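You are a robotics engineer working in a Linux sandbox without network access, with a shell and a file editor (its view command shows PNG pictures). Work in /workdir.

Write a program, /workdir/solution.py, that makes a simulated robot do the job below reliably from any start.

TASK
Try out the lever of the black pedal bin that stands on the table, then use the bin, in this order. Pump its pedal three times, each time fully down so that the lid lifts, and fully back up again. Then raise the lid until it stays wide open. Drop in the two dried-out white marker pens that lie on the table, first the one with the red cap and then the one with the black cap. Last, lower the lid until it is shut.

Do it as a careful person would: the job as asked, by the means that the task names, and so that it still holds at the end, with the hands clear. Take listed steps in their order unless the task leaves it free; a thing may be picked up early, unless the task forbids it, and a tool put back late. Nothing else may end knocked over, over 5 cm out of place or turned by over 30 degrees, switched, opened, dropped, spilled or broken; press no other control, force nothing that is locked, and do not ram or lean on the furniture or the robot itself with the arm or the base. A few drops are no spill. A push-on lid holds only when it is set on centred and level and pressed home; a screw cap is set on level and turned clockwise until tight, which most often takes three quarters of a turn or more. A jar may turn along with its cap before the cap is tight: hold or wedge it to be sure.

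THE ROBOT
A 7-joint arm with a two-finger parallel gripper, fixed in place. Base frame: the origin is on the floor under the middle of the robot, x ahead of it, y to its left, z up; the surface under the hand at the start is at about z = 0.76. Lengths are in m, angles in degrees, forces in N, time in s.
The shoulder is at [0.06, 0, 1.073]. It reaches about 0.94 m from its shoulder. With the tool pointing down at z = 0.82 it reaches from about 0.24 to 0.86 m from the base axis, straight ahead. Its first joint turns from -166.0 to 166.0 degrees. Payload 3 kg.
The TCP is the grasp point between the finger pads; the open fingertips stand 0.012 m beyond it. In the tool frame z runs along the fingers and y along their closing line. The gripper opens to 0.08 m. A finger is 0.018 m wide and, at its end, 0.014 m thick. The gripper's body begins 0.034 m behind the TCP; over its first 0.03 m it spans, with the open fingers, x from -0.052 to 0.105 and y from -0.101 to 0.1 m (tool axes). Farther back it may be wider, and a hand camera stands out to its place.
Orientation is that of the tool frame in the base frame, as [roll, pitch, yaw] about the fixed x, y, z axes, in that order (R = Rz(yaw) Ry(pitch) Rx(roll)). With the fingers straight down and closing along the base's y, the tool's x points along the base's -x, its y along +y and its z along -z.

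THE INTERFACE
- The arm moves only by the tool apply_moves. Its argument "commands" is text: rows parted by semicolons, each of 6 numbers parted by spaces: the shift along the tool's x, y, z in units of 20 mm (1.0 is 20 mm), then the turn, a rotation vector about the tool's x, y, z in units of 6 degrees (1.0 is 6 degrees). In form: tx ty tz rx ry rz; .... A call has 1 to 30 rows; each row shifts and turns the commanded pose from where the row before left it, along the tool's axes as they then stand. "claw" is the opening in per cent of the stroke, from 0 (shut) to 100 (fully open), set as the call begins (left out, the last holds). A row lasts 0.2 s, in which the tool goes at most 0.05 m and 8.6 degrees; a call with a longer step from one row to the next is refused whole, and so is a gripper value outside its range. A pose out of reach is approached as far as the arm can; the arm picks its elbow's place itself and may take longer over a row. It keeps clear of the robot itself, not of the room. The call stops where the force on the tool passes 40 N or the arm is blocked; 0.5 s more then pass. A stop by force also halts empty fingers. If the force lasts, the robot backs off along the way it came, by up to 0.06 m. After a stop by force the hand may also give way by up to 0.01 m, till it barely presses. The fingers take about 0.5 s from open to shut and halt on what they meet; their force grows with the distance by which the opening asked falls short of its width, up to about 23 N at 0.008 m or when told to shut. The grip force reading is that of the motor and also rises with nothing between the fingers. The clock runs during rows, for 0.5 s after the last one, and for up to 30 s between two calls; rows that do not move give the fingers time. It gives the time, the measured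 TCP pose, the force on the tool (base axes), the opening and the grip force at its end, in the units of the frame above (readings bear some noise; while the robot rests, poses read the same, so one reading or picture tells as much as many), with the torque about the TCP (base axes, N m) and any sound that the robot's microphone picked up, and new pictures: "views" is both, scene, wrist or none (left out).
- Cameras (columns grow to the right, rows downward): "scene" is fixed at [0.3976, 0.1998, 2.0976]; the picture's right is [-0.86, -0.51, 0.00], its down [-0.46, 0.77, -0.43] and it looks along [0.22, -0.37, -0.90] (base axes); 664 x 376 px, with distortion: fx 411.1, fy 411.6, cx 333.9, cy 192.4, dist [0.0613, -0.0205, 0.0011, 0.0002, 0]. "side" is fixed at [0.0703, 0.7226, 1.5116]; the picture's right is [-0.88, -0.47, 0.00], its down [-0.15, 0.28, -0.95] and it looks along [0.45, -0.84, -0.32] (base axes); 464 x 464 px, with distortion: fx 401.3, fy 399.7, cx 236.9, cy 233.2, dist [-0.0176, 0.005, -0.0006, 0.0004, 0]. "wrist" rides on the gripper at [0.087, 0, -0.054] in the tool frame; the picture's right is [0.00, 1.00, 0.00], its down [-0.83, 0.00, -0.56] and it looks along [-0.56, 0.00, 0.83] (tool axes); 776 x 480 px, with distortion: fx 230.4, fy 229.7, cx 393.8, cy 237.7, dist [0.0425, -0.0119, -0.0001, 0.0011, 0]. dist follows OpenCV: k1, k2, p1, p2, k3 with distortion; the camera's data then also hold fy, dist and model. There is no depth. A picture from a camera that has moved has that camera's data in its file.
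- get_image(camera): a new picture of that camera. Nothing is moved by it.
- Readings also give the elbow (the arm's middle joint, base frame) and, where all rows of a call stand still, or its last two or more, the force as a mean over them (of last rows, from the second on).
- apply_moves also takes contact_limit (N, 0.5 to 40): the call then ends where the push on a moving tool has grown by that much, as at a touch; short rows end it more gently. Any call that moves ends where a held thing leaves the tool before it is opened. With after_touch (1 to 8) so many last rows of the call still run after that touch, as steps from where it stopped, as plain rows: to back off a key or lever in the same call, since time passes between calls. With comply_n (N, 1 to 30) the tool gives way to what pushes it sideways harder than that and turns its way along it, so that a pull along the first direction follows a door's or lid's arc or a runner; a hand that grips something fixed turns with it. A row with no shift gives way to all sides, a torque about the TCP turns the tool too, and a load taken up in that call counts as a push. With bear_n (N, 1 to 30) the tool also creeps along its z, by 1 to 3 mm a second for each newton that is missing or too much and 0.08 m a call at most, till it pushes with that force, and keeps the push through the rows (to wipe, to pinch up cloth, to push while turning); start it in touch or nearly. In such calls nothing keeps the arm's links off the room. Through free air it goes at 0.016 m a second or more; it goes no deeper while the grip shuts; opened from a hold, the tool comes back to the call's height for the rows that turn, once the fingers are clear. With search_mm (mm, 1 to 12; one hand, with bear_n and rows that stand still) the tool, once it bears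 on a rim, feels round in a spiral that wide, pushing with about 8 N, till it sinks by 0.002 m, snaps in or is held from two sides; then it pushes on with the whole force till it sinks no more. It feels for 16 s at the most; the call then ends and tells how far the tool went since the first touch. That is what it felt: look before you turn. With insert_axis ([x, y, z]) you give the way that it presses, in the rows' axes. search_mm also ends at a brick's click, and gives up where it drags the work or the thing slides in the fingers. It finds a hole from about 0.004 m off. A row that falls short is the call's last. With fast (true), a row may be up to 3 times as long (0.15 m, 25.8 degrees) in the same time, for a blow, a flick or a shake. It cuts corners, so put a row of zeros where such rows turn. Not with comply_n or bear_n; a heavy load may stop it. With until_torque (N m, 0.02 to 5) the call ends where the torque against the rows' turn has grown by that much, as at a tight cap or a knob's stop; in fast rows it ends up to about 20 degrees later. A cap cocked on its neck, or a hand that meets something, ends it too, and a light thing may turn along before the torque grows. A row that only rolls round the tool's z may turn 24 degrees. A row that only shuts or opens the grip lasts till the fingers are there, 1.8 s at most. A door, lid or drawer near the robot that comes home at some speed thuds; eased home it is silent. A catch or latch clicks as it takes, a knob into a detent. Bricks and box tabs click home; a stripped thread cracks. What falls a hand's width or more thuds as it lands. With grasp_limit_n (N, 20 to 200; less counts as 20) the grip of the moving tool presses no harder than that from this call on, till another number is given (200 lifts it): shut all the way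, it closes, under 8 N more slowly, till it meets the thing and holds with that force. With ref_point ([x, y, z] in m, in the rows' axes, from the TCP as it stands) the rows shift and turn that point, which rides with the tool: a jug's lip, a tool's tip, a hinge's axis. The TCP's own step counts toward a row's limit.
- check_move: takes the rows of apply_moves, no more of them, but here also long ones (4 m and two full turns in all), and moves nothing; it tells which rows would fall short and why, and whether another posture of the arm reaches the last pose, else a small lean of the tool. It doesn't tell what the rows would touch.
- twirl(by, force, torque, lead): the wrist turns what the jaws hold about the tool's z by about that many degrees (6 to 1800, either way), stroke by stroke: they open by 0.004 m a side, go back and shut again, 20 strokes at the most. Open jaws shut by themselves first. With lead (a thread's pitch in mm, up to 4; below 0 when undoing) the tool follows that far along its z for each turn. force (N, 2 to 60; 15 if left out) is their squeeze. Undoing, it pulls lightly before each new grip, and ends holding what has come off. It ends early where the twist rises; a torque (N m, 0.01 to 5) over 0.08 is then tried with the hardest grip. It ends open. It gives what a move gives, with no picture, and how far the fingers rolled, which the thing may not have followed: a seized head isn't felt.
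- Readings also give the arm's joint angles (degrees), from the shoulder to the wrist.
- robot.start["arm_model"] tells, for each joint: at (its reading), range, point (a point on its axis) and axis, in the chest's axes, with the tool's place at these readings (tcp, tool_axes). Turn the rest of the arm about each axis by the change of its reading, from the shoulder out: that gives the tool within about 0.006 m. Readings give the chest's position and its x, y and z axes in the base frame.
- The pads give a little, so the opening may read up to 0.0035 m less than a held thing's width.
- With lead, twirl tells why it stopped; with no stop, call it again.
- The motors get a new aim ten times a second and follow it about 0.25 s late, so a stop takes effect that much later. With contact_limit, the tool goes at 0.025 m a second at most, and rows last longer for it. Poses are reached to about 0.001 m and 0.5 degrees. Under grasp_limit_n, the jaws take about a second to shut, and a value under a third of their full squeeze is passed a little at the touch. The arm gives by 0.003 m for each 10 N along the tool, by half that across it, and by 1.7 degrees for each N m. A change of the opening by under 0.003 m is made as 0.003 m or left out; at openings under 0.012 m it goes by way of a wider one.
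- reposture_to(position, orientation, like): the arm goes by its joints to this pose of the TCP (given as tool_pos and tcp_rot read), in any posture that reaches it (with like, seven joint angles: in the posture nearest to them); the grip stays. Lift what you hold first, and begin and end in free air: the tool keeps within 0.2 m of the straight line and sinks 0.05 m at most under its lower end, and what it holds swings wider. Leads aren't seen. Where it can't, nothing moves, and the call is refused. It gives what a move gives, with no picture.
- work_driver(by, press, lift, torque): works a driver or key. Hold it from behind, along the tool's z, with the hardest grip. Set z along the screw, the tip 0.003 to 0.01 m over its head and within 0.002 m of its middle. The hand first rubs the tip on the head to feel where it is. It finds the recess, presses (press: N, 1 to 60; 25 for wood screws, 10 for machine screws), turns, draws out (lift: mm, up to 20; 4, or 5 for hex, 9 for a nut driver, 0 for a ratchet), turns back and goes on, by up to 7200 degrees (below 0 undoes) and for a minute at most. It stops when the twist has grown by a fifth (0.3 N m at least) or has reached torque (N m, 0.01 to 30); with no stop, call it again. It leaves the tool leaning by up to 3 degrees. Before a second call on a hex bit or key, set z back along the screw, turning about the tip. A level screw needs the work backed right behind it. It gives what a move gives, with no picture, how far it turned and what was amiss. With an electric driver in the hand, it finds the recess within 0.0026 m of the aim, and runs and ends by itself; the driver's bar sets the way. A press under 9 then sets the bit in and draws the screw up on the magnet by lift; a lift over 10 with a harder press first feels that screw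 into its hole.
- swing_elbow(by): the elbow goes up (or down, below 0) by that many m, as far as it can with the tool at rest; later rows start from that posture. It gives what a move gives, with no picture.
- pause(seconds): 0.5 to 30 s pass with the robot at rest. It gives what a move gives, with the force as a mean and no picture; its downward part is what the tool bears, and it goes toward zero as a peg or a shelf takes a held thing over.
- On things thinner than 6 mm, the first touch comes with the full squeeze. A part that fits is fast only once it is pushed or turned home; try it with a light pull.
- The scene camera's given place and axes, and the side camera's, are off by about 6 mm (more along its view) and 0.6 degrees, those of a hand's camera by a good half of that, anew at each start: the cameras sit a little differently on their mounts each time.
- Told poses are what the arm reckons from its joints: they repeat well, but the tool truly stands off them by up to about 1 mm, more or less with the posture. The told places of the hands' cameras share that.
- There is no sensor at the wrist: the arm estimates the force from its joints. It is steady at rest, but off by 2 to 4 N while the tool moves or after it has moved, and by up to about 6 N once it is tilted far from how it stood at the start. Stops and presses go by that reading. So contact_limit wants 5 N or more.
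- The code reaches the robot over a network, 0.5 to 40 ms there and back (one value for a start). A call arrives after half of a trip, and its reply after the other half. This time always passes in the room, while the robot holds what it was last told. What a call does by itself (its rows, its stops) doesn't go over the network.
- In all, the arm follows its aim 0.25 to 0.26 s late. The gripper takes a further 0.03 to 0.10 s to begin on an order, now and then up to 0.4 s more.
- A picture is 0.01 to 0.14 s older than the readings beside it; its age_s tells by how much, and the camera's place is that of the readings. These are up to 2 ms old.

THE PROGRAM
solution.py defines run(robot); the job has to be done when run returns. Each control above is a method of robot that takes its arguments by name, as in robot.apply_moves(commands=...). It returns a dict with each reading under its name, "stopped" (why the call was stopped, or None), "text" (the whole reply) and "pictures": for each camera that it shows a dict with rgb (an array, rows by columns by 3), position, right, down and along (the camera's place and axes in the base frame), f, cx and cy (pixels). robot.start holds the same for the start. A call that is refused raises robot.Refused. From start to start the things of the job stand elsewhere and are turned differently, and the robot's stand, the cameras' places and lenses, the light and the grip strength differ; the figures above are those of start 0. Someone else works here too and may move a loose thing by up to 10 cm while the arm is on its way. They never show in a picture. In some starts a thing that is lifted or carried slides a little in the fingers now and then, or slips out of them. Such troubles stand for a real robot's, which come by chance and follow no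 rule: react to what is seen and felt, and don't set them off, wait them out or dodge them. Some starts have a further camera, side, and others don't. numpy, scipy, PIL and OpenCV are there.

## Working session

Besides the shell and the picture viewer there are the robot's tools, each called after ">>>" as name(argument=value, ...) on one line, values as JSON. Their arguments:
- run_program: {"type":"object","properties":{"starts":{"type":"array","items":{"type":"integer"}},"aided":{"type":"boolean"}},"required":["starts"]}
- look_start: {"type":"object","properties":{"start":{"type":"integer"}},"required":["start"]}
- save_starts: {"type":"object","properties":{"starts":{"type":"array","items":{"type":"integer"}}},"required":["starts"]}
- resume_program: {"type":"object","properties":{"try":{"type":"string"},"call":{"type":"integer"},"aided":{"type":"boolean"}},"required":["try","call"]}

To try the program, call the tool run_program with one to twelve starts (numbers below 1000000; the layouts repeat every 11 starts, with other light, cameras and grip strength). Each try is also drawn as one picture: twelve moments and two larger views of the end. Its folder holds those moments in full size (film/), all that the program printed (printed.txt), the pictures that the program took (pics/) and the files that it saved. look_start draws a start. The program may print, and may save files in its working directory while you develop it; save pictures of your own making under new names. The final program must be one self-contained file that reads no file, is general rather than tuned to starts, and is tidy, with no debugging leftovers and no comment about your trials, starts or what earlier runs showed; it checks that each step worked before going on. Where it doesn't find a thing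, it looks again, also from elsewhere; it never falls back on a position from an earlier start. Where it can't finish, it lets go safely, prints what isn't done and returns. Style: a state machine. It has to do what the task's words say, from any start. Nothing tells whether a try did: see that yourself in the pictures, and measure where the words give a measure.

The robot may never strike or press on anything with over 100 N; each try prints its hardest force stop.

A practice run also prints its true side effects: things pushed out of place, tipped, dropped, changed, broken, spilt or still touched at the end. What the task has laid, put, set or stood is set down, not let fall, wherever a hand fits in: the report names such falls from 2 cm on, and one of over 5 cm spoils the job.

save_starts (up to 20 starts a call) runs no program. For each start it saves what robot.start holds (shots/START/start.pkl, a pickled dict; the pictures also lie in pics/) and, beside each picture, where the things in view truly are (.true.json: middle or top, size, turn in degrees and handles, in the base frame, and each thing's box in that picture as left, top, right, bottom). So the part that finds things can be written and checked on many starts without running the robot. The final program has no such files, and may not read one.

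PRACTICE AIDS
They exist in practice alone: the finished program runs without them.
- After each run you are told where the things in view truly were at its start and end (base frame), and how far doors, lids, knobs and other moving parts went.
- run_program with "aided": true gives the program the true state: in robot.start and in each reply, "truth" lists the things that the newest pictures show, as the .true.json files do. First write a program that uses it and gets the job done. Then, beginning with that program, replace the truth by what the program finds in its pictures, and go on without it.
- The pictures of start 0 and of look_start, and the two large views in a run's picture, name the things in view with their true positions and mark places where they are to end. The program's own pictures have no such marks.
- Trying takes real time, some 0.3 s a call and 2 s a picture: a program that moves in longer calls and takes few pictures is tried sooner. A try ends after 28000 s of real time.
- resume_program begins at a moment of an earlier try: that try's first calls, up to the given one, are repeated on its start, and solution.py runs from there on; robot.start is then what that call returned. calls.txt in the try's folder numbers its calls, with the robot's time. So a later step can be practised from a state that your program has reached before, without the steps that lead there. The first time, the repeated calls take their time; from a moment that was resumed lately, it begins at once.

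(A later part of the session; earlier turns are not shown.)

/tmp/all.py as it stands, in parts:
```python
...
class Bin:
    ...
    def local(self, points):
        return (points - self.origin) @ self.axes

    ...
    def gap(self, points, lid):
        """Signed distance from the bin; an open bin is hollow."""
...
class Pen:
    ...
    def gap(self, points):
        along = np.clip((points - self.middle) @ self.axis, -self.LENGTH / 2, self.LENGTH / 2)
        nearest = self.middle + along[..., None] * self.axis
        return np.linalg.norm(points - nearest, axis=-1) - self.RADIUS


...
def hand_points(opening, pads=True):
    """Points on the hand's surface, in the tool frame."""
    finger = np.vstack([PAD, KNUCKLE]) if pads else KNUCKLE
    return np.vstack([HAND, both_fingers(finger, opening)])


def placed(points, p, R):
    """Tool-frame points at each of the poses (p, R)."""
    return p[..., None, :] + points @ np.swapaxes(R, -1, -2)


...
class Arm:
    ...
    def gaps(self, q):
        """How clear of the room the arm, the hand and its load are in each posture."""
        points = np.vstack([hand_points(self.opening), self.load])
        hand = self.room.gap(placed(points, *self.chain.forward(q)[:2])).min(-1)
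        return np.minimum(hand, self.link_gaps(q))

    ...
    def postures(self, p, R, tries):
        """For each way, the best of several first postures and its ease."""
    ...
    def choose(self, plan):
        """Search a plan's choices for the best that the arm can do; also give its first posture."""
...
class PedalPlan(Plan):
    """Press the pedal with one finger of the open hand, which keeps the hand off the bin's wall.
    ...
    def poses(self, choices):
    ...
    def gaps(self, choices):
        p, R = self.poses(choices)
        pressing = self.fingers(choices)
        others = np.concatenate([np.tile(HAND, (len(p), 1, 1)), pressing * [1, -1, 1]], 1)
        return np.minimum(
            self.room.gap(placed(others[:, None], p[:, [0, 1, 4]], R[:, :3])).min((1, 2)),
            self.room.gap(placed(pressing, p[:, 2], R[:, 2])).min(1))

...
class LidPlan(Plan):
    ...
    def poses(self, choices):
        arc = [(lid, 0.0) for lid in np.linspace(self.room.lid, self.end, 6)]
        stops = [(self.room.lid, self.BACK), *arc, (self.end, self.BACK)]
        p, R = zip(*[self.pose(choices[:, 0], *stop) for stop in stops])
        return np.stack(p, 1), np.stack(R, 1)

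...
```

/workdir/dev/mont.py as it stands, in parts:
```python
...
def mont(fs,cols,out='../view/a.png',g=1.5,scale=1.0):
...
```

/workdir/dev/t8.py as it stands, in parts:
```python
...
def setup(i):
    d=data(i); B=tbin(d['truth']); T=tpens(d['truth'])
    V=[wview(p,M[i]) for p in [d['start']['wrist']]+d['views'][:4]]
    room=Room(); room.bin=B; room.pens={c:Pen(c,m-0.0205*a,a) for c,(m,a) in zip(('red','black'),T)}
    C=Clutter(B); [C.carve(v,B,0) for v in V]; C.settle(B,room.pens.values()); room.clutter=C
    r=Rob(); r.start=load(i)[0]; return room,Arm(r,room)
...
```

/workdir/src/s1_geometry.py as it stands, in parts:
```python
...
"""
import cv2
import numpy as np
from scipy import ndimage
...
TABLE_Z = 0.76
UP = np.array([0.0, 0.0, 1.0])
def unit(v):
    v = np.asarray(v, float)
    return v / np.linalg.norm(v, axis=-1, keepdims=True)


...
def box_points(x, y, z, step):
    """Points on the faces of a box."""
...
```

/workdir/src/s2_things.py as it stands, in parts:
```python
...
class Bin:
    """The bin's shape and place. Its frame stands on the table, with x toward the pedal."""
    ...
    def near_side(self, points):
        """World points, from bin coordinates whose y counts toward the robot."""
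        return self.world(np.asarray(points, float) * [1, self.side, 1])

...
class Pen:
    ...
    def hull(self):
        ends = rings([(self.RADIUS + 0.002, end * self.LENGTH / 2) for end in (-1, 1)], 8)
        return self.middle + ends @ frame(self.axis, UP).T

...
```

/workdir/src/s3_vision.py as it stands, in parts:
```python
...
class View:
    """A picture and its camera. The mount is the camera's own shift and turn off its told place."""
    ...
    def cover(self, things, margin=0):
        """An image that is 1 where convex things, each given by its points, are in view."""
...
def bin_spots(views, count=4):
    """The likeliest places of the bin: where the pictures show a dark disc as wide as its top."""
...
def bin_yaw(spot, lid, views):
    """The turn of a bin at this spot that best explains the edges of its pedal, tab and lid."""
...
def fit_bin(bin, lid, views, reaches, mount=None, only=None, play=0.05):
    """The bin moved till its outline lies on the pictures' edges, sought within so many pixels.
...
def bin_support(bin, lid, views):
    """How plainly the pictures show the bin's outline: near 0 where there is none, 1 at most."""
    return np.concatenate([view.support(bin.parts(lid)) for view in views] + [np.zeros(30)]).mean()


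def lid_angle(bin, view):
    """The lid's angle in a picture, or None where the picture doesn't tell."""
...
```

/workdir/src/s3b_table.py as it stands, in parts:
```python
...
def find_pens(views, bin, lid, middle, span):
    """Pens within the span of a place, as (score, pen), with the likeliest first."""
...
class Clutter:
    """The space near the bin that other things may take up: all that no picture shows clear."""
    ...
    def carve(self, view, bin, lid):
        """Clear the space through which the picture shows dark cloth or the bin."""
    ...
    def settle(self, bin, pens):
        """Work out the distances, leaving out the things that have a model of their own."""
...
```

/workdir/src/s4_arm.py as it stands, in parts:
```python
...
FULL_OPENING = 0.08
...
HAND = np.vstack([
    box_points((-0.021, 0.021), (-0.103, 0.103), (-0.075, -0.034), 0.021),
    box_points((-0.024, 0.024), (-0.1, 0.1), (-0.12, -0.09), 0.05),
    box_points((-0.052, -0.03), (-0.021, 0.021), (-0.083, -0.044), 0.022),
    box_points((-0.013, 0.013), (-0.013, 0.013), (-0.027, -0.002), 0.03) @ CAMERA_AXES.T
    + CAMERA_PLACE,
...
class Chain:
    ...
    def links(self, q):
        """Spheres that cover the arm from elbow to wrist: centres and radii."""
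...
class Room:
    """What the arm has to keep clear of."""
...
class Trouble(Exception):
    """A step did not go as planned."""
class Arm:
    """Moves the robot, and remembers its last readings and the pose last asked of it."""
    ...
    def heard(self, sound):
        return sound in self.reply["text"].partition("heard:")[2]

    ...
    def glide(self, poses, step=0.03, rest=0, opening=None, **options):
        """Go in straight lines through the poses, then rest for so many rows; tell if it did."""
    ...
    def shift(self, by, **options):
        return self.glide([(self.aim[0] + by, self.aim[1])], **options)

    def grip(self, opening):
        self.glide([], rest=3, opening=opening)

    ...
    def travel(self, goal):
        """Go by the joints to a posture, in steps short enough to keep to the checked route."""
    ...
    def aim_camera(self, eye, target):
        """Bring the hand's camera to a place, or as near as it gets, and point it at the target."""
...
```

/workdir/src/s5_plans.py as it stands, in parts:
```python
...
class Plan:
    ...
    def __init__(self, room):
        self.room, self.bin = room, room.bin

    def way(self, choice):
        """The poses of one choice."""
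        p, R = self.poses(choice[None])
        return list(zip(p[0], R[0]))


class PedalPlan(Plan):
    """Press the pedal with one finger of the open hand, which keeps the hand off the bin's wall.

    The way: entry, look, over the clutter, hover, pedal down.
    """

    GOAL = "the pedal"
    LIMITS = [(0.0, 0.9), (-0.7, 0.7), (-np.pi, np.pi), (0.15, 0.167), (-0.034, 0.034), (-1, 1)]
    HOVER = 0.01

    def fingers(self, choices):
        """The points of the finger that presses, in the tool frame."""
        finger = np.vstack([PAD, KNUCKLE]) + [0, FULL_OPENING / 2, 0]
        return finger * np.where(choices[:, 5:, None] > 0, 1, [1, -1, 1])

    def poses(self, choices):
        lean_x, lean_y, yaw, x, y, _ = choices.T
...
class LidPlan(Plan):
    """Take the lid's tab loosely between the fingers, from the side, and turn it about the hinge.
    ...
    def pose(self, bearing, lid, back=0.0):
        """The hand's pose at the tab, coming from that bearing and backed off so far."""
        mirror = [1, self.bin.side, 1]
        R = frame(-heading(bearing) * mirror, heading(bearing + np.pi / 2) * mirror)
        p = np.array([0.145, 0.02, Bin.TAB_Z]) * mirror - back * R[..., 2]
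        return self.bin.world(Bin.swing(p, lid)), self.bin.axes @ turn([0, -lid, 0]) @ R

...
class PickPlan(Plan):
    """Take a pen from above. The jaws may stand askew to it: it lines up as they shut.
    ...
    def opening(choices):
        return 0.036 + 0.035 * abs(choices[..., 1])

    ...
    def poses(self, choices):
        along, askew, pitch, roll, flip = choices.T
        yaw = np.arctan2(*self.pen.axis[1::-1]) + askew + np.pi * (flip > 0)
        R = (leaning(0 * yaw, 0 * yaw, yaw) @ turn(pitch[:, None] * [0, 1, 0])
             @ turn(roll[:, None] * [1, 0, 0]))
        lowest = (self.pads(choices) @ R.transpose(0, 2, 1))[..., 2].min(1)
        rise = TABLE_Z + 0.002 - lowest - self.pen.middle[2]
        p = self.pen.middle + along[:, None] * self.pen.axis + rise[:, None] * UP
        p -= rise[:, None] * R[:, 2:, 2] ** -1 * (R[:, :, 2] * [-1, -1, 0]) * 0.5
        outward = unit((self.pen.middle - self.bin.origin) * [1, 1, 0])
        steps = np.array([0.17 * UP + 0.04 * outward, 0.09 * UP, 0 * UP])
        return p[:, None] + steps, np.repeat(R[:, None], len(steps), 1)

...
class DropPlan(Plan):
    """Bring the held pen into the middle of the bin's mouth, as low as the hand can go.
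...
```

View /workdir/view/a.png

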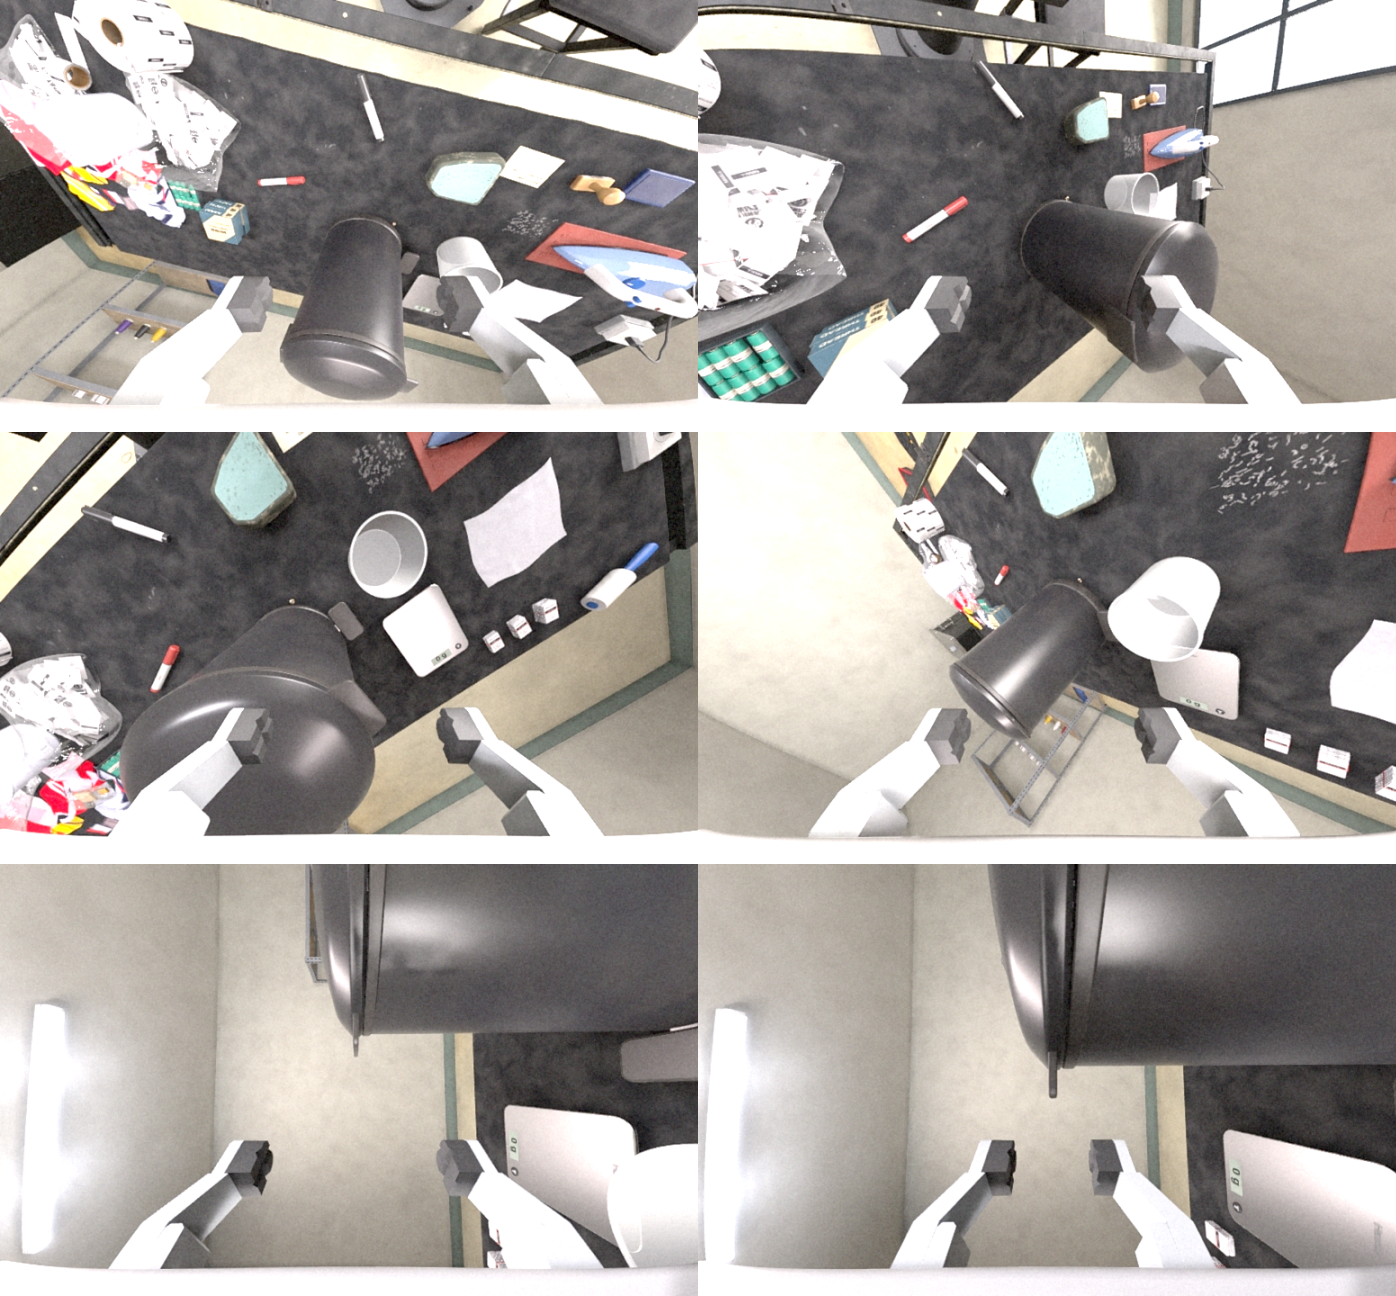

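```bash
cd /workdir/dev; cat > t9.py <<'E'
from t8 import *
from scipy.optimize import differential_evolution
ims=[]
for i in (1,2,4,9):
    room,arm=setup(i); B=room.bin; C=room.clutter
    h=C.taken.sum(2)*C.STEP
    sub=h[int(0.7/.005):int(1.05/.005),int(0.15/.005):int(0.55/.005)].T[::-1]
    im=cv2.applyColorMap(np.uint8(np.clip(sub/0.16,0,1)*255),cv2.COLORMAP_JET); im[sub==0]=0
    im=cv2.resize(im,None,fx=8,fy=8,interpolation=cv2.INTER_NEAREST)
    f=lambda p:(int((p[0]-0.1)*1600+4),int((0.2-p[1])*1600-4))
    cv2.circle(im,f((0,0)),200,(255,255,255)); cv2.rectangle(im,f((0.128,-0.046)),f((0.175,0.046)),(255,255,255))
    pl=PedalPlan(room)
    for s in (-1,1):
      for rng in ((-np.pi/2,np.pi/2),(np.pi/2,1.5*np.pi)):
        r=differential_evolution(lambda c:-pl.gaps(np.c_[c.T,np.full(c.shape[1],s)]),[(-0.2,1.2),(-0.9,0.9),rng,(0.145,0.168),(-0.038,0.038)],vectorized=True,updating='deferred',maxiter=60,popsize=15,seed=0,polish=False)
        c=np.r_[r.x,s]; p,R=pl.poses(c[None]); P=placed(hand_points(0.08),p[0,4],R[0,4])
        q,e=arm.postures(p,R,30)
        print(i,c,'gap %.4f'%-r.fun,'bin %.4f clut %.4f'%(B.gap(P[P[:,2]>0.82],0).min(),C.gap(P).min()),e)
    c,q=arm.choose(pl); p,R=pl.poses(c[None]); P=B.local(placed(hand_points(0.08),p[0,4],R[0,4]))
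    for x in P: cv2.circle(im,f(x),3,tuple(int(v) for v in cv2.applyColorMap(np.uint8([[np.clip(x[2]/0.16,0,1)*255]]),cv2.COLORMAP_JET)[0,0]),-1); cv2.circle(im,f(x),4,(255,255,255),1)
    ims.append(im)
mont(ims,2,'/workdir/view/a.png')
E
python3 t9.py
```

```text
1 [-0.118  0.02  -0.016  0.162 -0.036 -1.   ] gap 0.0004 bin 0.0011 clut 0.0004 [-inf]
1 [ 0.575 -0.792  3.546  0.155 -0.038 -1.   ] gap -0.0027 bin -0.0023 clut -0.0024 [-inf]
1 [-0.191 -0.569 -0.229  0.167 -0.036  1.   ] gap -0.0030 bin -0.0030 clut -0.0030 [-inf]
1 [-0.077  0.125  3.537  0.167 -0.032  1.   ] gap 0.0022 bin 0.0022 clut 0.0023 [-inf]
2 [ 0.012  0.264 -0.381  0.168 -0.036 -1.   ] gap -0.0077 bin -0.0077 clut -0.0076 [-inf]
2 [ 0.049  0.178  2.892  0.163  0.038 -1.   ] gap -0.0036 bin -0.0036 clut -0.0036 [-0.001]
2 [0.362 0.194 0.493 0.162 0.038 1.   ] gap 0.0026 bin 0.0026 clut 0.0029 [-0.005]
2 [ 0.073  0.021  3.408  0.164 -0.037  1.   ] gap -0.0001 bin -0.0001 clut 0.0001 [-inf]
4 [ 0.012  0.108 -0.389  0.168 -0.037 -1.   ] gap -0.0013 bin -0.0012 clut -0.0013 [-inf]
4 [ 0.515 -0.894  3.541  0.152 -0.038 -1.   ] gap -0.0053 bin -0.0052 clut -0.0053 [-inf]
4 [-0.19  -0.81  -0.104  0.168 -0.035  1.   ] gap -0.0058 bin -0.0058 clut -0.0055 [-inf]
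4 [-0.119  0.257  3.56   0.168 -0.038  1.   ] gap -0.0008 bin -0.0008 clut 0.0012 [-inf]
9 [-0.078  0.082  0.115  0.157 -0.035 -1.   ] gap 0.0025 bin 0.0026 clut 0.0025 [-inf]
9 [ 0.055  0.176  2.891  0.163  0.038 -1.   ] gap -0.0032 bin -0.0032 clut -0.0030 [-0.001]
9 [0.376 0.198 0.49  0.161 0.038 1.   ] gap 0.0028 bin 0.0028 clut 0.0028 [-0.007]
9 [0.025 0.065 3.703 0.163 0.009 1.   ] gap -0.0061 bin -0.0059 clut -0.0061 [-inf]
```

View /workdir/view/a.png

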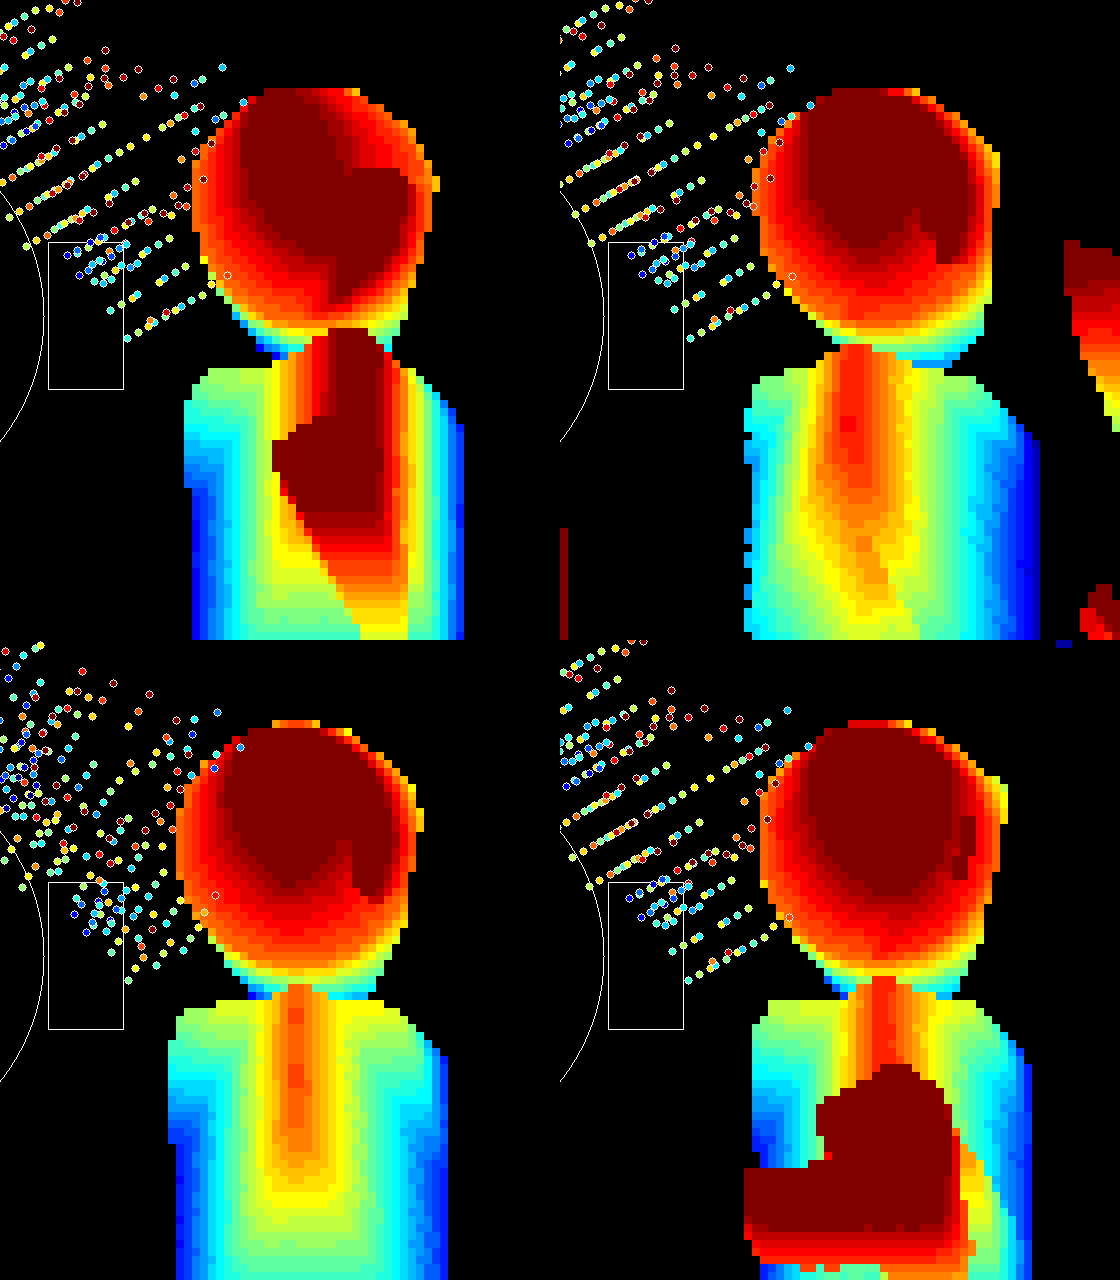

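```bash
cd /workdir; python3 - <<'E'
import re
def sub(f,a,b):
    s=open(f).read(); assert s.count(a)==1,(f,a,s.count(a)); open(f,'w').write(s.replace(a,b))
sub('src/s1_geometry.py','import cv2\n','from enum import Enum\n\nimport cv2\n')
sub('src/s5_plans.py','''        p -= rise[:, None] * R[:, 2:, 2] ** -1 * (R[:, :, 2] * [-1, -1, 0]) * 0.5\n''','')
sub('src/s5_plans.py','''(0.15, 0.167), (-0.034, 0.034), (-1, 1)]
''','''(0.15, 0.167), (-0.038, 0.038), (-1, 1)]
    SAMPLES = 4000
    ROUNDS = 24
''')
E
cat > src/s6_job.py <<'E'
# ----------------------------------------------------------------------------------------------
# Taking pictures
# ----------------------------------------------------------------------------------------------

class Eyes:
    """Takes pictures and marks the parts of them that the robot itself hides."""

    FINGER = np.vstack([box_points((-0.012, 0.012), (-0.002, 0.017), (-0.008, 0.014), 1),
                        box_points((-0.014, 0.014), (0.0, 0.031), (-0.036, -0.03), 1)])
    PALM = box_points((-0.021, 0.021), (-0.11, 0.11), (-0.075, -0.034), 0.01)
    BALL = unit(box_points((-1, 1), (-1, 1), (-1, 1), 1))

    def __init__(self, robot, arm):
        self.robot, self.arm = robot, arm
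        self.hand_mount, self.scene_mount = np.zeros(6), np.zeros(6)

    def glance(self):
        """The hand camera's view, once the arm is at rest."""
        arm = self.arm
        arm.glide([], rest=1, views="wrist")
        view = View(arm.reply["pictures"]["wrist"], self.hand_mount)
        finger = self.FINGER + [0, arm.opening / 2, 0]
        view.clear -= view.cover([placed(part, arm.p, arm.R)
                                  for part in (finger, finger * [1, -1, 1], self.PALM)])
        return view

    def look(self, eye, target):
        self.arm.aim_camera(eye, target)
        return self.glance()

    def scene(self):
        """The fixed camera's view."""
        arm = self.arm
        view = View(self.robot.get_image(camera="scene")["pictures"]["scene"], self.scene_mount)
        centres, radii = arm.chain.links(arm.q[None])
        balls = [centre + 1.2 * radius * self.BALL for centre, radius in zip(centres[0], radii)]
        view.clear -= view.cover(balls + [placed(HAND, arm.p, arm.R)])
        return view


# ----------------------------------------------------------------------------------------------
# The job
# ----------------------------------------------------------------------------------------------

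class State(Enum):
    SURVEY = "find the bin and the pens"
    PUMP = "pump the pedal"
    RAISE = "raise the lid"
    FETCH = "pick up a pen"
    DROP = "drop the pen into the bin"
    LOWER = "lower the lid"
    CHECK = "withdraw and check the result"
    GIVE_UP = "let go and report"
    END = "end"


class Job:
    """The state machine. Each state's method does one step, checks it and gives the next state."""

    PUMPS = 3
    PEN_ORDER = ("red", "black")
    TROUBLES_PER_STATE = 6
    BIN_SUPPORT = 0.24
    PEN_SCORE = 0.38
    TOUCH = 8
    OVERVIEWS = [((0.35, 0.0, 1.5), (0.7, 0.0, TABLE_Z)), ((0.35, 0.25, 1.5), (0.65, 0.25, TABLE_Z)),
                 ((0.35, -0.25, 1.5), (0.65, -0.25, TABLE_Z))]
    TABLE_VIEWS = [((-0.05, 0.5, 0.5), (-0.05, 0.15, 0.05)), ((-0.3, 0.27, 0.5), (-0.05, 0.12, 0.1))]
    PEDAL_VIEWS = [((0.19, 0.13, 0.53), (0.15, 0.0, 0.2)), ((0.45, 0.3, 0.38), (0.1, 0.05, 0.18))]
    MOUTH_VIEW = ((0.04, 0.07, 0.56), (0.0, 0.0, 0.1))

    def __init__(self, robot):
        self.room = Room()
        self.arm = Arm(robot, self.room)
        self.eyes = Eyes(robot, self.arm)
        self.pumps = 0
        self.pens_left = list(self.PEN_ORDER)
        self.troubles = {state: 0 for state in State}
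        self.steps = {State.SURVEY: self.survey, State.PUMP: self.pump, State.RAISE: self.raise_lid,
                      State.FETCH: self.fetch, State.DROP: self.drop, State.LOWER: self.lower_lid,
                      State.CHECK: self.check, State.GIVE_UP: self.give_up}

    def run(self):
        state = State.SURVEY
        while state is not State.END:
            try:
                dbg(self, state.name)
                state = self.steps[state]()
            except Trouble as trouble:
                print(f"Trying to {state.value}: {trouble}.")
                self.troubles[state] += 1
                spent = self.troubles[state] >= self.TROUBLES_PER_STATE
                state = State.GIVE_UP if spent else State.SURVEY

    def next_step(self):
        """The first step that is still to be done."""
        lid_open = self.room.lid > np.radians(88)
        if self.pumps < self.PUMPS:
            return State.LOWER if self.room.lid > 0 else State.PUMP
        if self.pens_left:
            return State.FETCH if lid_open else State.RAISE
        return State.LOWER if self.room.lid > 0 else State.CHECK

    # Finding things

    def survey(self):
        room, eyes = self.room, self.eyes
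        if room.bin:
            eyes.look(*np.array(self.OVERVIEWS[self.troubles[State.SURVEY] % len(self.OVERVIEWS)]))
        self.arm.grip(FULL_OPENING)
        views = [eyes.glance()]
        far = views + [eyes.scene()]
        spot = bin_spots(far)[0]
        room.bin = bin = Bin(*spot, bin_yaw(spot, room.lid, far))
        room.clutter, room.pens = None, {}
        facing = Bin(*spot, np.arctan2(spot[1], spot[0]) + bin.side * np.pi / 2)
        for eye, target in self.TABLE_VIEWS:
            views.append(eyes.look(facing.near_side(eye), facing.near_side(target)))
        bin = fit_bin(bin, room.lid, views, (10, 8, 5, 3), only=["body", "band"])
        room.bin = Bin(*bin.pose[:2], bin_yaw(bin.pose[:2], room.lid, views))
        for eye, target in self.PEDAL_VIEWS:
            views.append(eyes.look(room.bin.near_side(eye), room.bin.near_side(target)))
        bin = Bin(*bin.pose[:2], bin_yaw(bin.pose[:2], room.lid, views))
        room.bin = bin = fit_bin(bin, room.lid, views, (10, 6, 4, 3, 2), eyes.hand_mount)
        supports = [bin_support(bin, room.lid, [view]) for view in views]
        dbg(self, "bin", bin.pose, supports)
        if min(supports[1:]) < 0.15 or np.mean(supports) < self.BIN_SUPPORT:
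            raise Trouble("the pictures don't agree on where the bin is")
        fit_bin(bin, room.lid, [eyes.scene()], (8, 5, 3, 2), eyes.scene_mount, play=1e-4)
        self.note_pens(views, facing.near_side([0, 0.15, 0]), 0.55)
        room.clutter = Clutter(facing)
        for view in views:
            room.clutter.carve(view, bin, room.lid)
        room.clutter.settle(bin, room.pens.values())
        return self.next_step()

    def note_pens(self, views, middle, span):
        """Note where these views show pens that are still to be dropped; give their colours."""
        found = {}
        for score, pen in find_pens(views, self.room.bin, self.room.lid, middle, span):
            dbg(self, "pen", pen.colour, score, pen.middle, pen.axis)
            if score > self.PEN_SCORE and pen.colour in self.pens_left:
                found.setdefault(pen.colour, pen)
        self.room.pens.update(found)
        return list(found)

    def confirm_bin(self, view):
        room = self.room
        bin = fit_bin(room.bin, room.lid, [view], (6, 4, 3, 2), play=0.002)
        support = bin_support(bin, room.lid, [view])
        dbg(self, "confirm", (bin.pose - room.bin.pose) * 1000, support)
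        if support < self.BIN_SUPPORT or np.linalg.norm(bin.origin - room.bin.origin) > 0.008:
            raise Trouble("the bin is not where it was")
        room.bin = bin

    # The pedal

    def pump(self):
        arm = self.arm
        plan = PedalPlan(self.room)
        choice, posture = arm.choose(plan)
        dbg(self, "pedal", choice, plan.gaps(choice[None]), np.degrees(posture))
        arm.travel(posture)
        arm.glide([plan.way(choice)[1]])
        self.confirm_bin(self.eyes.glance())
        entry, look, over, hover, down = plan.way(choice)
        try:
            if not arm.glide([over, hover], step=0.005, contact_limit=self.TOUCH):
                raise Trouble("the hand met something over the pedal")
            while self.pumps < self.PUMPS:
                self.stroke(hover, down)
        finally:
            arm.glide([over, look, entry])
        return self.next_step()

    def stroke(self, hover, down):
        """Press the pedal to its stop and let it rise again."""
        arm, bin = self.arm, self.room.bin
        top, R = hover[0] - PedalPlan.HOVER * UP, hover[1]
        arm.glide([(down[0] - 0.006 * UP, R)], step=0.004, rest=1)
        clicked = arm.heard("click")
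        for _ in range(3):
            dbg(self, "press", (top - arm.p) * 1000, (arm.p - arm.aim[0])[2], arm.force, clicked)
            if arm.stopped or (arm.p - arm.aim[0])[2] > 0.006:
                break
            arm.shift(-0.002 * UP, rest=1)
            clicked |= arm.heard("click")
        bottomed = abs((top - arm.p)[2] - Bin.PEDAL_TRAVEL) < 0.006 and (arm.p - arm.aim[0])[2] > 0.006
        lifted = lid_angle(bin, self.eyes.scene())
        arm.glide([(top - 0.007 * UP, R)], step=0.003)
        arm.glide([(top + 0.001 * UP, R)], step=0.0004)
        thud = arm.heard("thud")
        arm.glide([hover], step=0.003, rest=2)
        lid = lid_angle(bin, self.eyes.scene())
        dbg(self, "stroke", bottomed, lifted, lid, thud, arm.heard("thud"))
        if not (bottomed and (clicked or (lifted or 0) > np.radians(30))):
            raise Trouble("the pedal did not go down and lift the lid")
        self.pumps += 1

    # The lid

    def raise_lid(self):
        self.swing_lid(Bin.WIDE_OPEN, np.radians([96, 94]))
        return self.next_step()

    def lower_lid(self):
        self.swing_lid(0.0, np.radians([4, 3.5, 3, 2.5, 2, 1.5, 1, 0.5, 0, -0.5, -1, 0]))
        return self.next_step()

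    def swing_lid(self, end, last_angles):
        arm, room = self.arm, self.room
        plan = LidPlan(room, end)
        (bearing,), posture = arm.choose(plan)
        dbg(self, "lid", np.degrees(bearing), np.degrees(posture))
        arm.travel(posture)
        arm.grip(0.04)
        view = self.eyes.glance()
        self.confirm_bin(view)
        dbg(self, "lid seen", lid_angle(room.bin, view))
        arc = np.linspace(room.lid, last_angles[0], 26)[1:]
        try:
            arm.glide([plan.pose(bearing, room.lid, 0.035)])
            if not arm.glide([plan.pose(bearing, room.lid)], step=0.005, contact_limit=self.TOUCH):
                raise Trouble("the fingers met something before the tab")
            arm.grip(0.013)
            arm.glide([plan.pose(bearing, angle) for angle in [*arc, *last_angles[1:]]], rest=1)
            dbg(self, "swung", arm.stopped, arm.force, arm.heard("thud"))
        finally:
            arm.grip(0.04)
            arm.shift(-plan.BACK * arm.R[:, 2])
        angle = lid_angle(room.bin, self.eyes.glance())
        dbg(self, "lid now", angle)
        if angle is None or abs(angle - end) > np.radians(4):
            raise Trouble("the lid did not end where it should")
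        room.lid = end

    # The pens

    def fetch(self):
        arm, room, colour = self.arm, self.room, self.pens_left[0]
        if colour not in room.pens:
            raise Trouble(f"the {colour} pen is not in sight")
        spot = room.pens[colour].middle
        arm.grip(FULL_OPENING)
        view = self.eyes.look(spot + 0.3 * UP + 0.06 * unit((spot - room.bin.origin) * [1, 1, 0]), spot)
        if colour not in self.note_pens([view], spot, 0.22):
            raise Trouble(f"the {colour} pen is not where it was")
        room.clutter.carve(view, room.bin, room.lid)
        room.clutter.settle(room.bin, room.pens.values())
        plan = PickPlan(room, room.pens[colour])
        choice, posture = arm.choose(plan)
        dbg(self, "pick", choice, plan.gaps(choice[None]), np.degrees(posture))
        arm.travel(posture)
        entry, look, _ = plan.way(choice)
        try:
            arm.glide([look])
            if colour not in self.note_pens([self.eyes.glance()], plan.pen.middle, 0.12):
                raise Trouble(f"the {colour} pen is not where it was")
            pen = room.pens[colour]
            if np.abs(pen.hull() - plan.pen.hull()).max() > 0.01:
                raise Trouble(f"the {colour} pen has been moved")
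            plan.pen = pen
            p, R = plan.way(choice)[-1]
            arm.glide([(p + 0.035 * UP, R)], opening=plan.opening(choice))
            if not arm.glide([(p, R)], step=0.005, contact_limit=self.TOUCH):
                raise Trouble("the fingers met something beside the pen")
            arm.grip(0.0)
            dbg(self, "grip", arm.opening, arm.reply["finger_force"], arm.force)
        finally:
            arm.glide([look, entry], step=0.02)
        if not self.holds_pen():
            raise Trouble(f"the {colour} pen is not in the hand")
        arm.load = (plan.held(choice).hull() - p) @ R
        del room.pens[colour]
        return State.DROP

    def holds_pen(self):
        return 0.012 < self.arm.opening < 0.023

    def drop(self):
        arm, room = self.arm, self.room
        plan = DropPlan(room, arm.load)
        choice, posture = arm.choose(plan)
        dbg(self, "drop", choice, plan.gaps(choice[None]), np.degrees(posture))
        entry, over, inside = plan.way(choice)
        arm.travel(posture)
        try:
            self.confirm_bin(self.eyes.glance())
            arm.glide([over])
            arm.glide([inside], step=0.005, contact_limit=self.TOUCH)
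            held = self.holds_pen()
            arm.grip(0.05)
            dbg(self, "released", held, arm.heard("thud"))
        finally:
            arm.load = np.zeros((0, 3))
            arm.glide([over, entry])
        arm.grip(FULL_OPENING)
        self.eyes.look(*room.bin.near_side(self.MOUTH_VIEW))
        if not held:
            raise Trouble("the pen left the hand on the way")
        self.pens_left.pop(0)
        return self.next_step()

    # Ending

    def check(self):
        self.arm.grip(FULL_OPENING)
        view = self.eyes.look(*self.room.bin.near_side(self.TABLE_VIEWS[0]))
        dbg(self, "end", lid_angle(self.room.bin, view))
        print("The job is done.")
        return State.END

    def give_up(self):
        print("Not done.")
        return State.END


def run(robot):
    Job(robot).run()
E
cat > dev/dbg.py <<'E'


def dbg(job, *a):
    def f(v):
        if isinstance(v, (np.ndarray, list, tuple)):
            return "[" + " ".join(f(x) for x in v) + "]"
        if isinstance(v, (float, np.floating)):
            return "%.3g" % v if abs(v) >= 0.1 else "%.4f" % v
        return str(v)
    with open("dbg.txt", "a") as out:
        out.write("%.0f " % job.arm.reply["time"] + " ".join(f(v) for v in a) + "\n")
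E
cat > dev/build.sh <<'E'
#!/bin/bash
cd /workdir
cat src/s1_geometry.py src/s2_things.py src/s3_vision.py src/s3b_table.py src/s4_arm.py src/s5_plans.py src/s6_job.py > /tmp/sol.py
if [ "$1" = final ]; then grep -v '^ *dbg(' /tmp/sol.py > solution.py; else cat /tmp/sol.py dev/dbg.py > solution.py; fi
python3 -m py_compile solution.py && wc -l solution.py
E
chmod +x dev/build.sh
python3 - <<'E'
def sub(f,a,b):
    s=open(f).read(); assert s.count(a)==1,(f,a,s.count(a)); open(f,'w').write(s.replace(a,b))
f='/workdir/src/s5_plans.py'
sub(f,'''        self.room, self.bin = room, room.bin
''','''        self.room = room

    @property
    def bin(self):
        return self.room.bin
''')
E
dev/build.sh; cd dev; python3 - <<'E'
from t8 import *
for i in (1,2,4,9,0,3):
    room,arm=setup(i)
    for k in range(3):
        pl=PedalPlan(room); t0=time.time(); c,q=arm.choose(pl); print(i,c,pl.gaps(c[None]),np.degrees(q).round(),round(time.time()-t0,1))
E
```

```text
1380 solution.py
1 [0.33  0.177 0.506 0.162 0.038 0.751] [-0.001] [ 36.  19. -16. 104. -20.  56.  92.] 2.9
1 [0.337 0.163 0.515 0.162 0.038 0.929] [-0.001] [ 24.  19.  -3. 103. -24.  59.  94.] 3.3
1 [0.333 0.176 0.502 0.162 0.038 0.512] [-0.001] [ 30.  18. -10. 104. -22.  57.  94.] 3.0
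2 [0.342 0.179 0.494 0.163 0.038 0.89 ] [0.002] [-24.  18.  -5. 104. -25.  56.  92.] 3.3
2 [0.343 0.179 0.486 0.162 0.038 0.43 ] [0.001] [-17.  19. -13. 104. -22.  55.  91.] 3.5
2 [0.276 0.306 0.534 0.163 0.038 0.244] [-0.002] [-43.  18.  14. 108. -34.  47.  97.] 3.6
4 [0.309 0.136 0.533 0.162 0.038 0.831] [-0.005] [-18.  20. -11. 101. -18.  58.  86.] 3.4
4 [0.301 0.122 0.542 0.163 0.038 0.428] [-0.006] [-35.  20.   8. 100. -25.  61.  89.] 3.4
4 [0.306 0.166 0.515 0.159 0.038 0.432] [-0.005] [-11.  19. -18. 104. -17.  55.  86.] 3.2
9 [0.339 0.185 0.504 0.164 0.038 1.   ] [0.002] [ 12.  18.  10. 104. -30.  59.  99.] 3.3
9 [0.337 0.18  0.499 0.164 0.038 0.959] [0.002] [ 30.  18. -10. 105. -23.  57.  94.] 2.8
9 [0.297 0.352 0.52  0.16  0.038 0.842] [-0.] [ 71.  26. -56. 112.  -2.  39.  83.] 2.5
0 [0.468 0.113 0.294 0.166 0.032 0.07 ] [0.016] [ 43.  13. -22. 111. -25.  62. 107.] 3.0
0 [0.454 0.071 0.262 0.167 0.032 0.482] [0.016] [ 38.  14. -18. 109. -24.  65. 108.] 3.0
0 [0.457 0.092 0.261 0.167 0.031 0.258] [0.016] [ 40.  14. -20. 110. -24.  63. 108.] 3.0
3 [0.461 0.072 0.232 0.166 0.029 0.994] [0.016] [-15.  24. -10.  95. -24.  69. 107.] 3.0
3 [0.476 0.094 0.275 0.165 0.032 0.31 ] [0.016] [-14.  23. -12.  96. -25.  67. 105.] 3.0
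3 [0.475 0.079 0.247 0.165 0.031 0.803] [0.016] [ -8.  24. -18.  96. -21.  68. 105.] 2.9
```

>>> run_program(starts=[0,4])

```text
start 0: the program crashed; ended at 144 s after 87 calls; force stops 0; side effects: none; picture: runs/008_start0/film.png
truly, at the start (base frame, m): pedal middle [0.754, 0.1, 0.799], turned to -0.0 degrees (shut 0.0, open 6.0); pedal bin lid middle [0.754, -0.049, 1.123], turned to -0.0 degrees (shut 0.0, open 94.0); marker pen middle [0.588, -0.134, 0.769], turned -104.0 degrees; pedal bin middle [0.754, -0.05, 0.932], turned 180.0 degrees; marker pen middle [0.411, -0.084, 0.769], turned -136.0 degrees
truly, at the end (base frame, m): pedal middle [0.754, 0.1, 0.799], turned to -0.0 degrees (shut 0.0, open 6.0); pedal bin lid middle [0.754, -0.198, 1.234], turned to 94.0 degrees (shut 0.0, open 94.0); marker pen middle [0.588, -0.134, 0.769], turned -104.0 degrees; pedal bin middle [0.754, -0.05, 0.932], turned 180.0 degrees; marker pen middle [0.411, -0.084, 0.769], turned -136.0 degrees
truly, parts that move: pedal turns from 0 (shut) to 6 (open) degrees: -0 at the start, -0 to 6.5 on the way, -0 at the end; pedal bin lid turns from 0 (shut) to 94 (open) degrees: -0 at the start, -0 to 94 on the way, 94 at the end; iron heat dial turns from 0 (shut) to 270 (open) degrees: 0 at the start, 0 to 0 on the way, 0 at the end
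Trying to find the bin and the pens: found no clear way for the arm.
Trying to pick up a pen: the red pen has been moved.
Traceback (most recent call last):
  File "solution.py", line 1369, in run
    Job(robot).run()
    ~~~~~~~~~~~~~~^^
  File "solution.py", line 1138, in run
    state = self.steps[state]()
  File "solution.py", line 1164, in survey
    room.bin = bin = Bin(*spot, bin_yaw(spot, room.lid, far))
                                ~~~~~~~^^^^^^^^^^^^^^^^^^^^^
  File "solution.py", line 331, in bin_yaw
    only = ["pedal", "tab"] + ["lid"] * (lid > 0.1)
                              ~~~~~~~~^~~~~~~~~~~~~
TypeError: can't multiply sequence by non-int of type 'numpy.bool'

start 4: the program crashed; ended at 211 s after 119 calls; force stops 0; side effects: none; picture: runs/008_start4/film.png
truly, at the start (base frame, m): pedal middle [0.677, -0.454, 0.799], turned to -0.0 degrees (shut 0.0, open 6.0); pedal bin lid middle [0.572, -0.559, 1.123], turned to -0.0 degrees (shut 0.0, open 94.0); marker pen middle [0.17, -0.557, 0.769], turned -11.0 degrees; pedal bin middle [0.571, -0.56, 0.932], turned 135.0 degrees; marker pen middle [0.187, -0.344, 0.769], turned -100.0 degrees
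truly, at the end (base frame, m): pedal middle [0.678, -0.455, 0.799], turned to -0.0 degrees (shut 0.0, open 6.0); pedal bin lid middle [0.467, -0.665, 1.234], turned to 94.0 degrees (shut 0.0, open 94.0); marker pen middle [0.571, -0.553, 0.793], turned 95.0 degrees; pedal bin middle [0.572, -0.56, 0.932], turned 135.0 degrees; marker pen middle [0.187, -0.344, 0.769], turned -100.0 degrees
truly, parts that move: pedal turns from 0 (shut) to 6 (open) degrees: -0 at the start, -0 to 6.5 on the way, -0 at the end; pedal bin lid turns from 0 (shut) to 94 (open) degrees: -0 at the start, -0 to 94 on the way, 94 at the end; kitchen scale tare button slides from 0 (shut) to 2 (open) mm: -0 at the start, -0 to -0 on the way, -0 at the end
Trying to pump the pedal: the hand met something over the pedal.
Trying to pick up a pen: the black pen has been moved.
Traceback (most recent call last):
  File "solution.py", line 1369, in run
    Job(robot).run()
    ~~~~~~~~~~~~~~^^
  File "solution.py", line 1138, in run
    state = self.steps[state]()
  File "solution.py", line 1164, in survey
    room.bin = bin = Bin(*spot, bin_yaw(spot, room.lid, far))
                                ~~~~~~~^^^^^^^^^^^^^^^^^^^^^
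  File "solution.py", line 331, in bin_yaw
    only = ["pedal", "tab"] + ["lid"] * (lid > 0.1)
                              ~~~~~~~~^~~~~~~~~~~~~
TypeError: can't multiply sequence by non-int of type 'numpy.bool'
```

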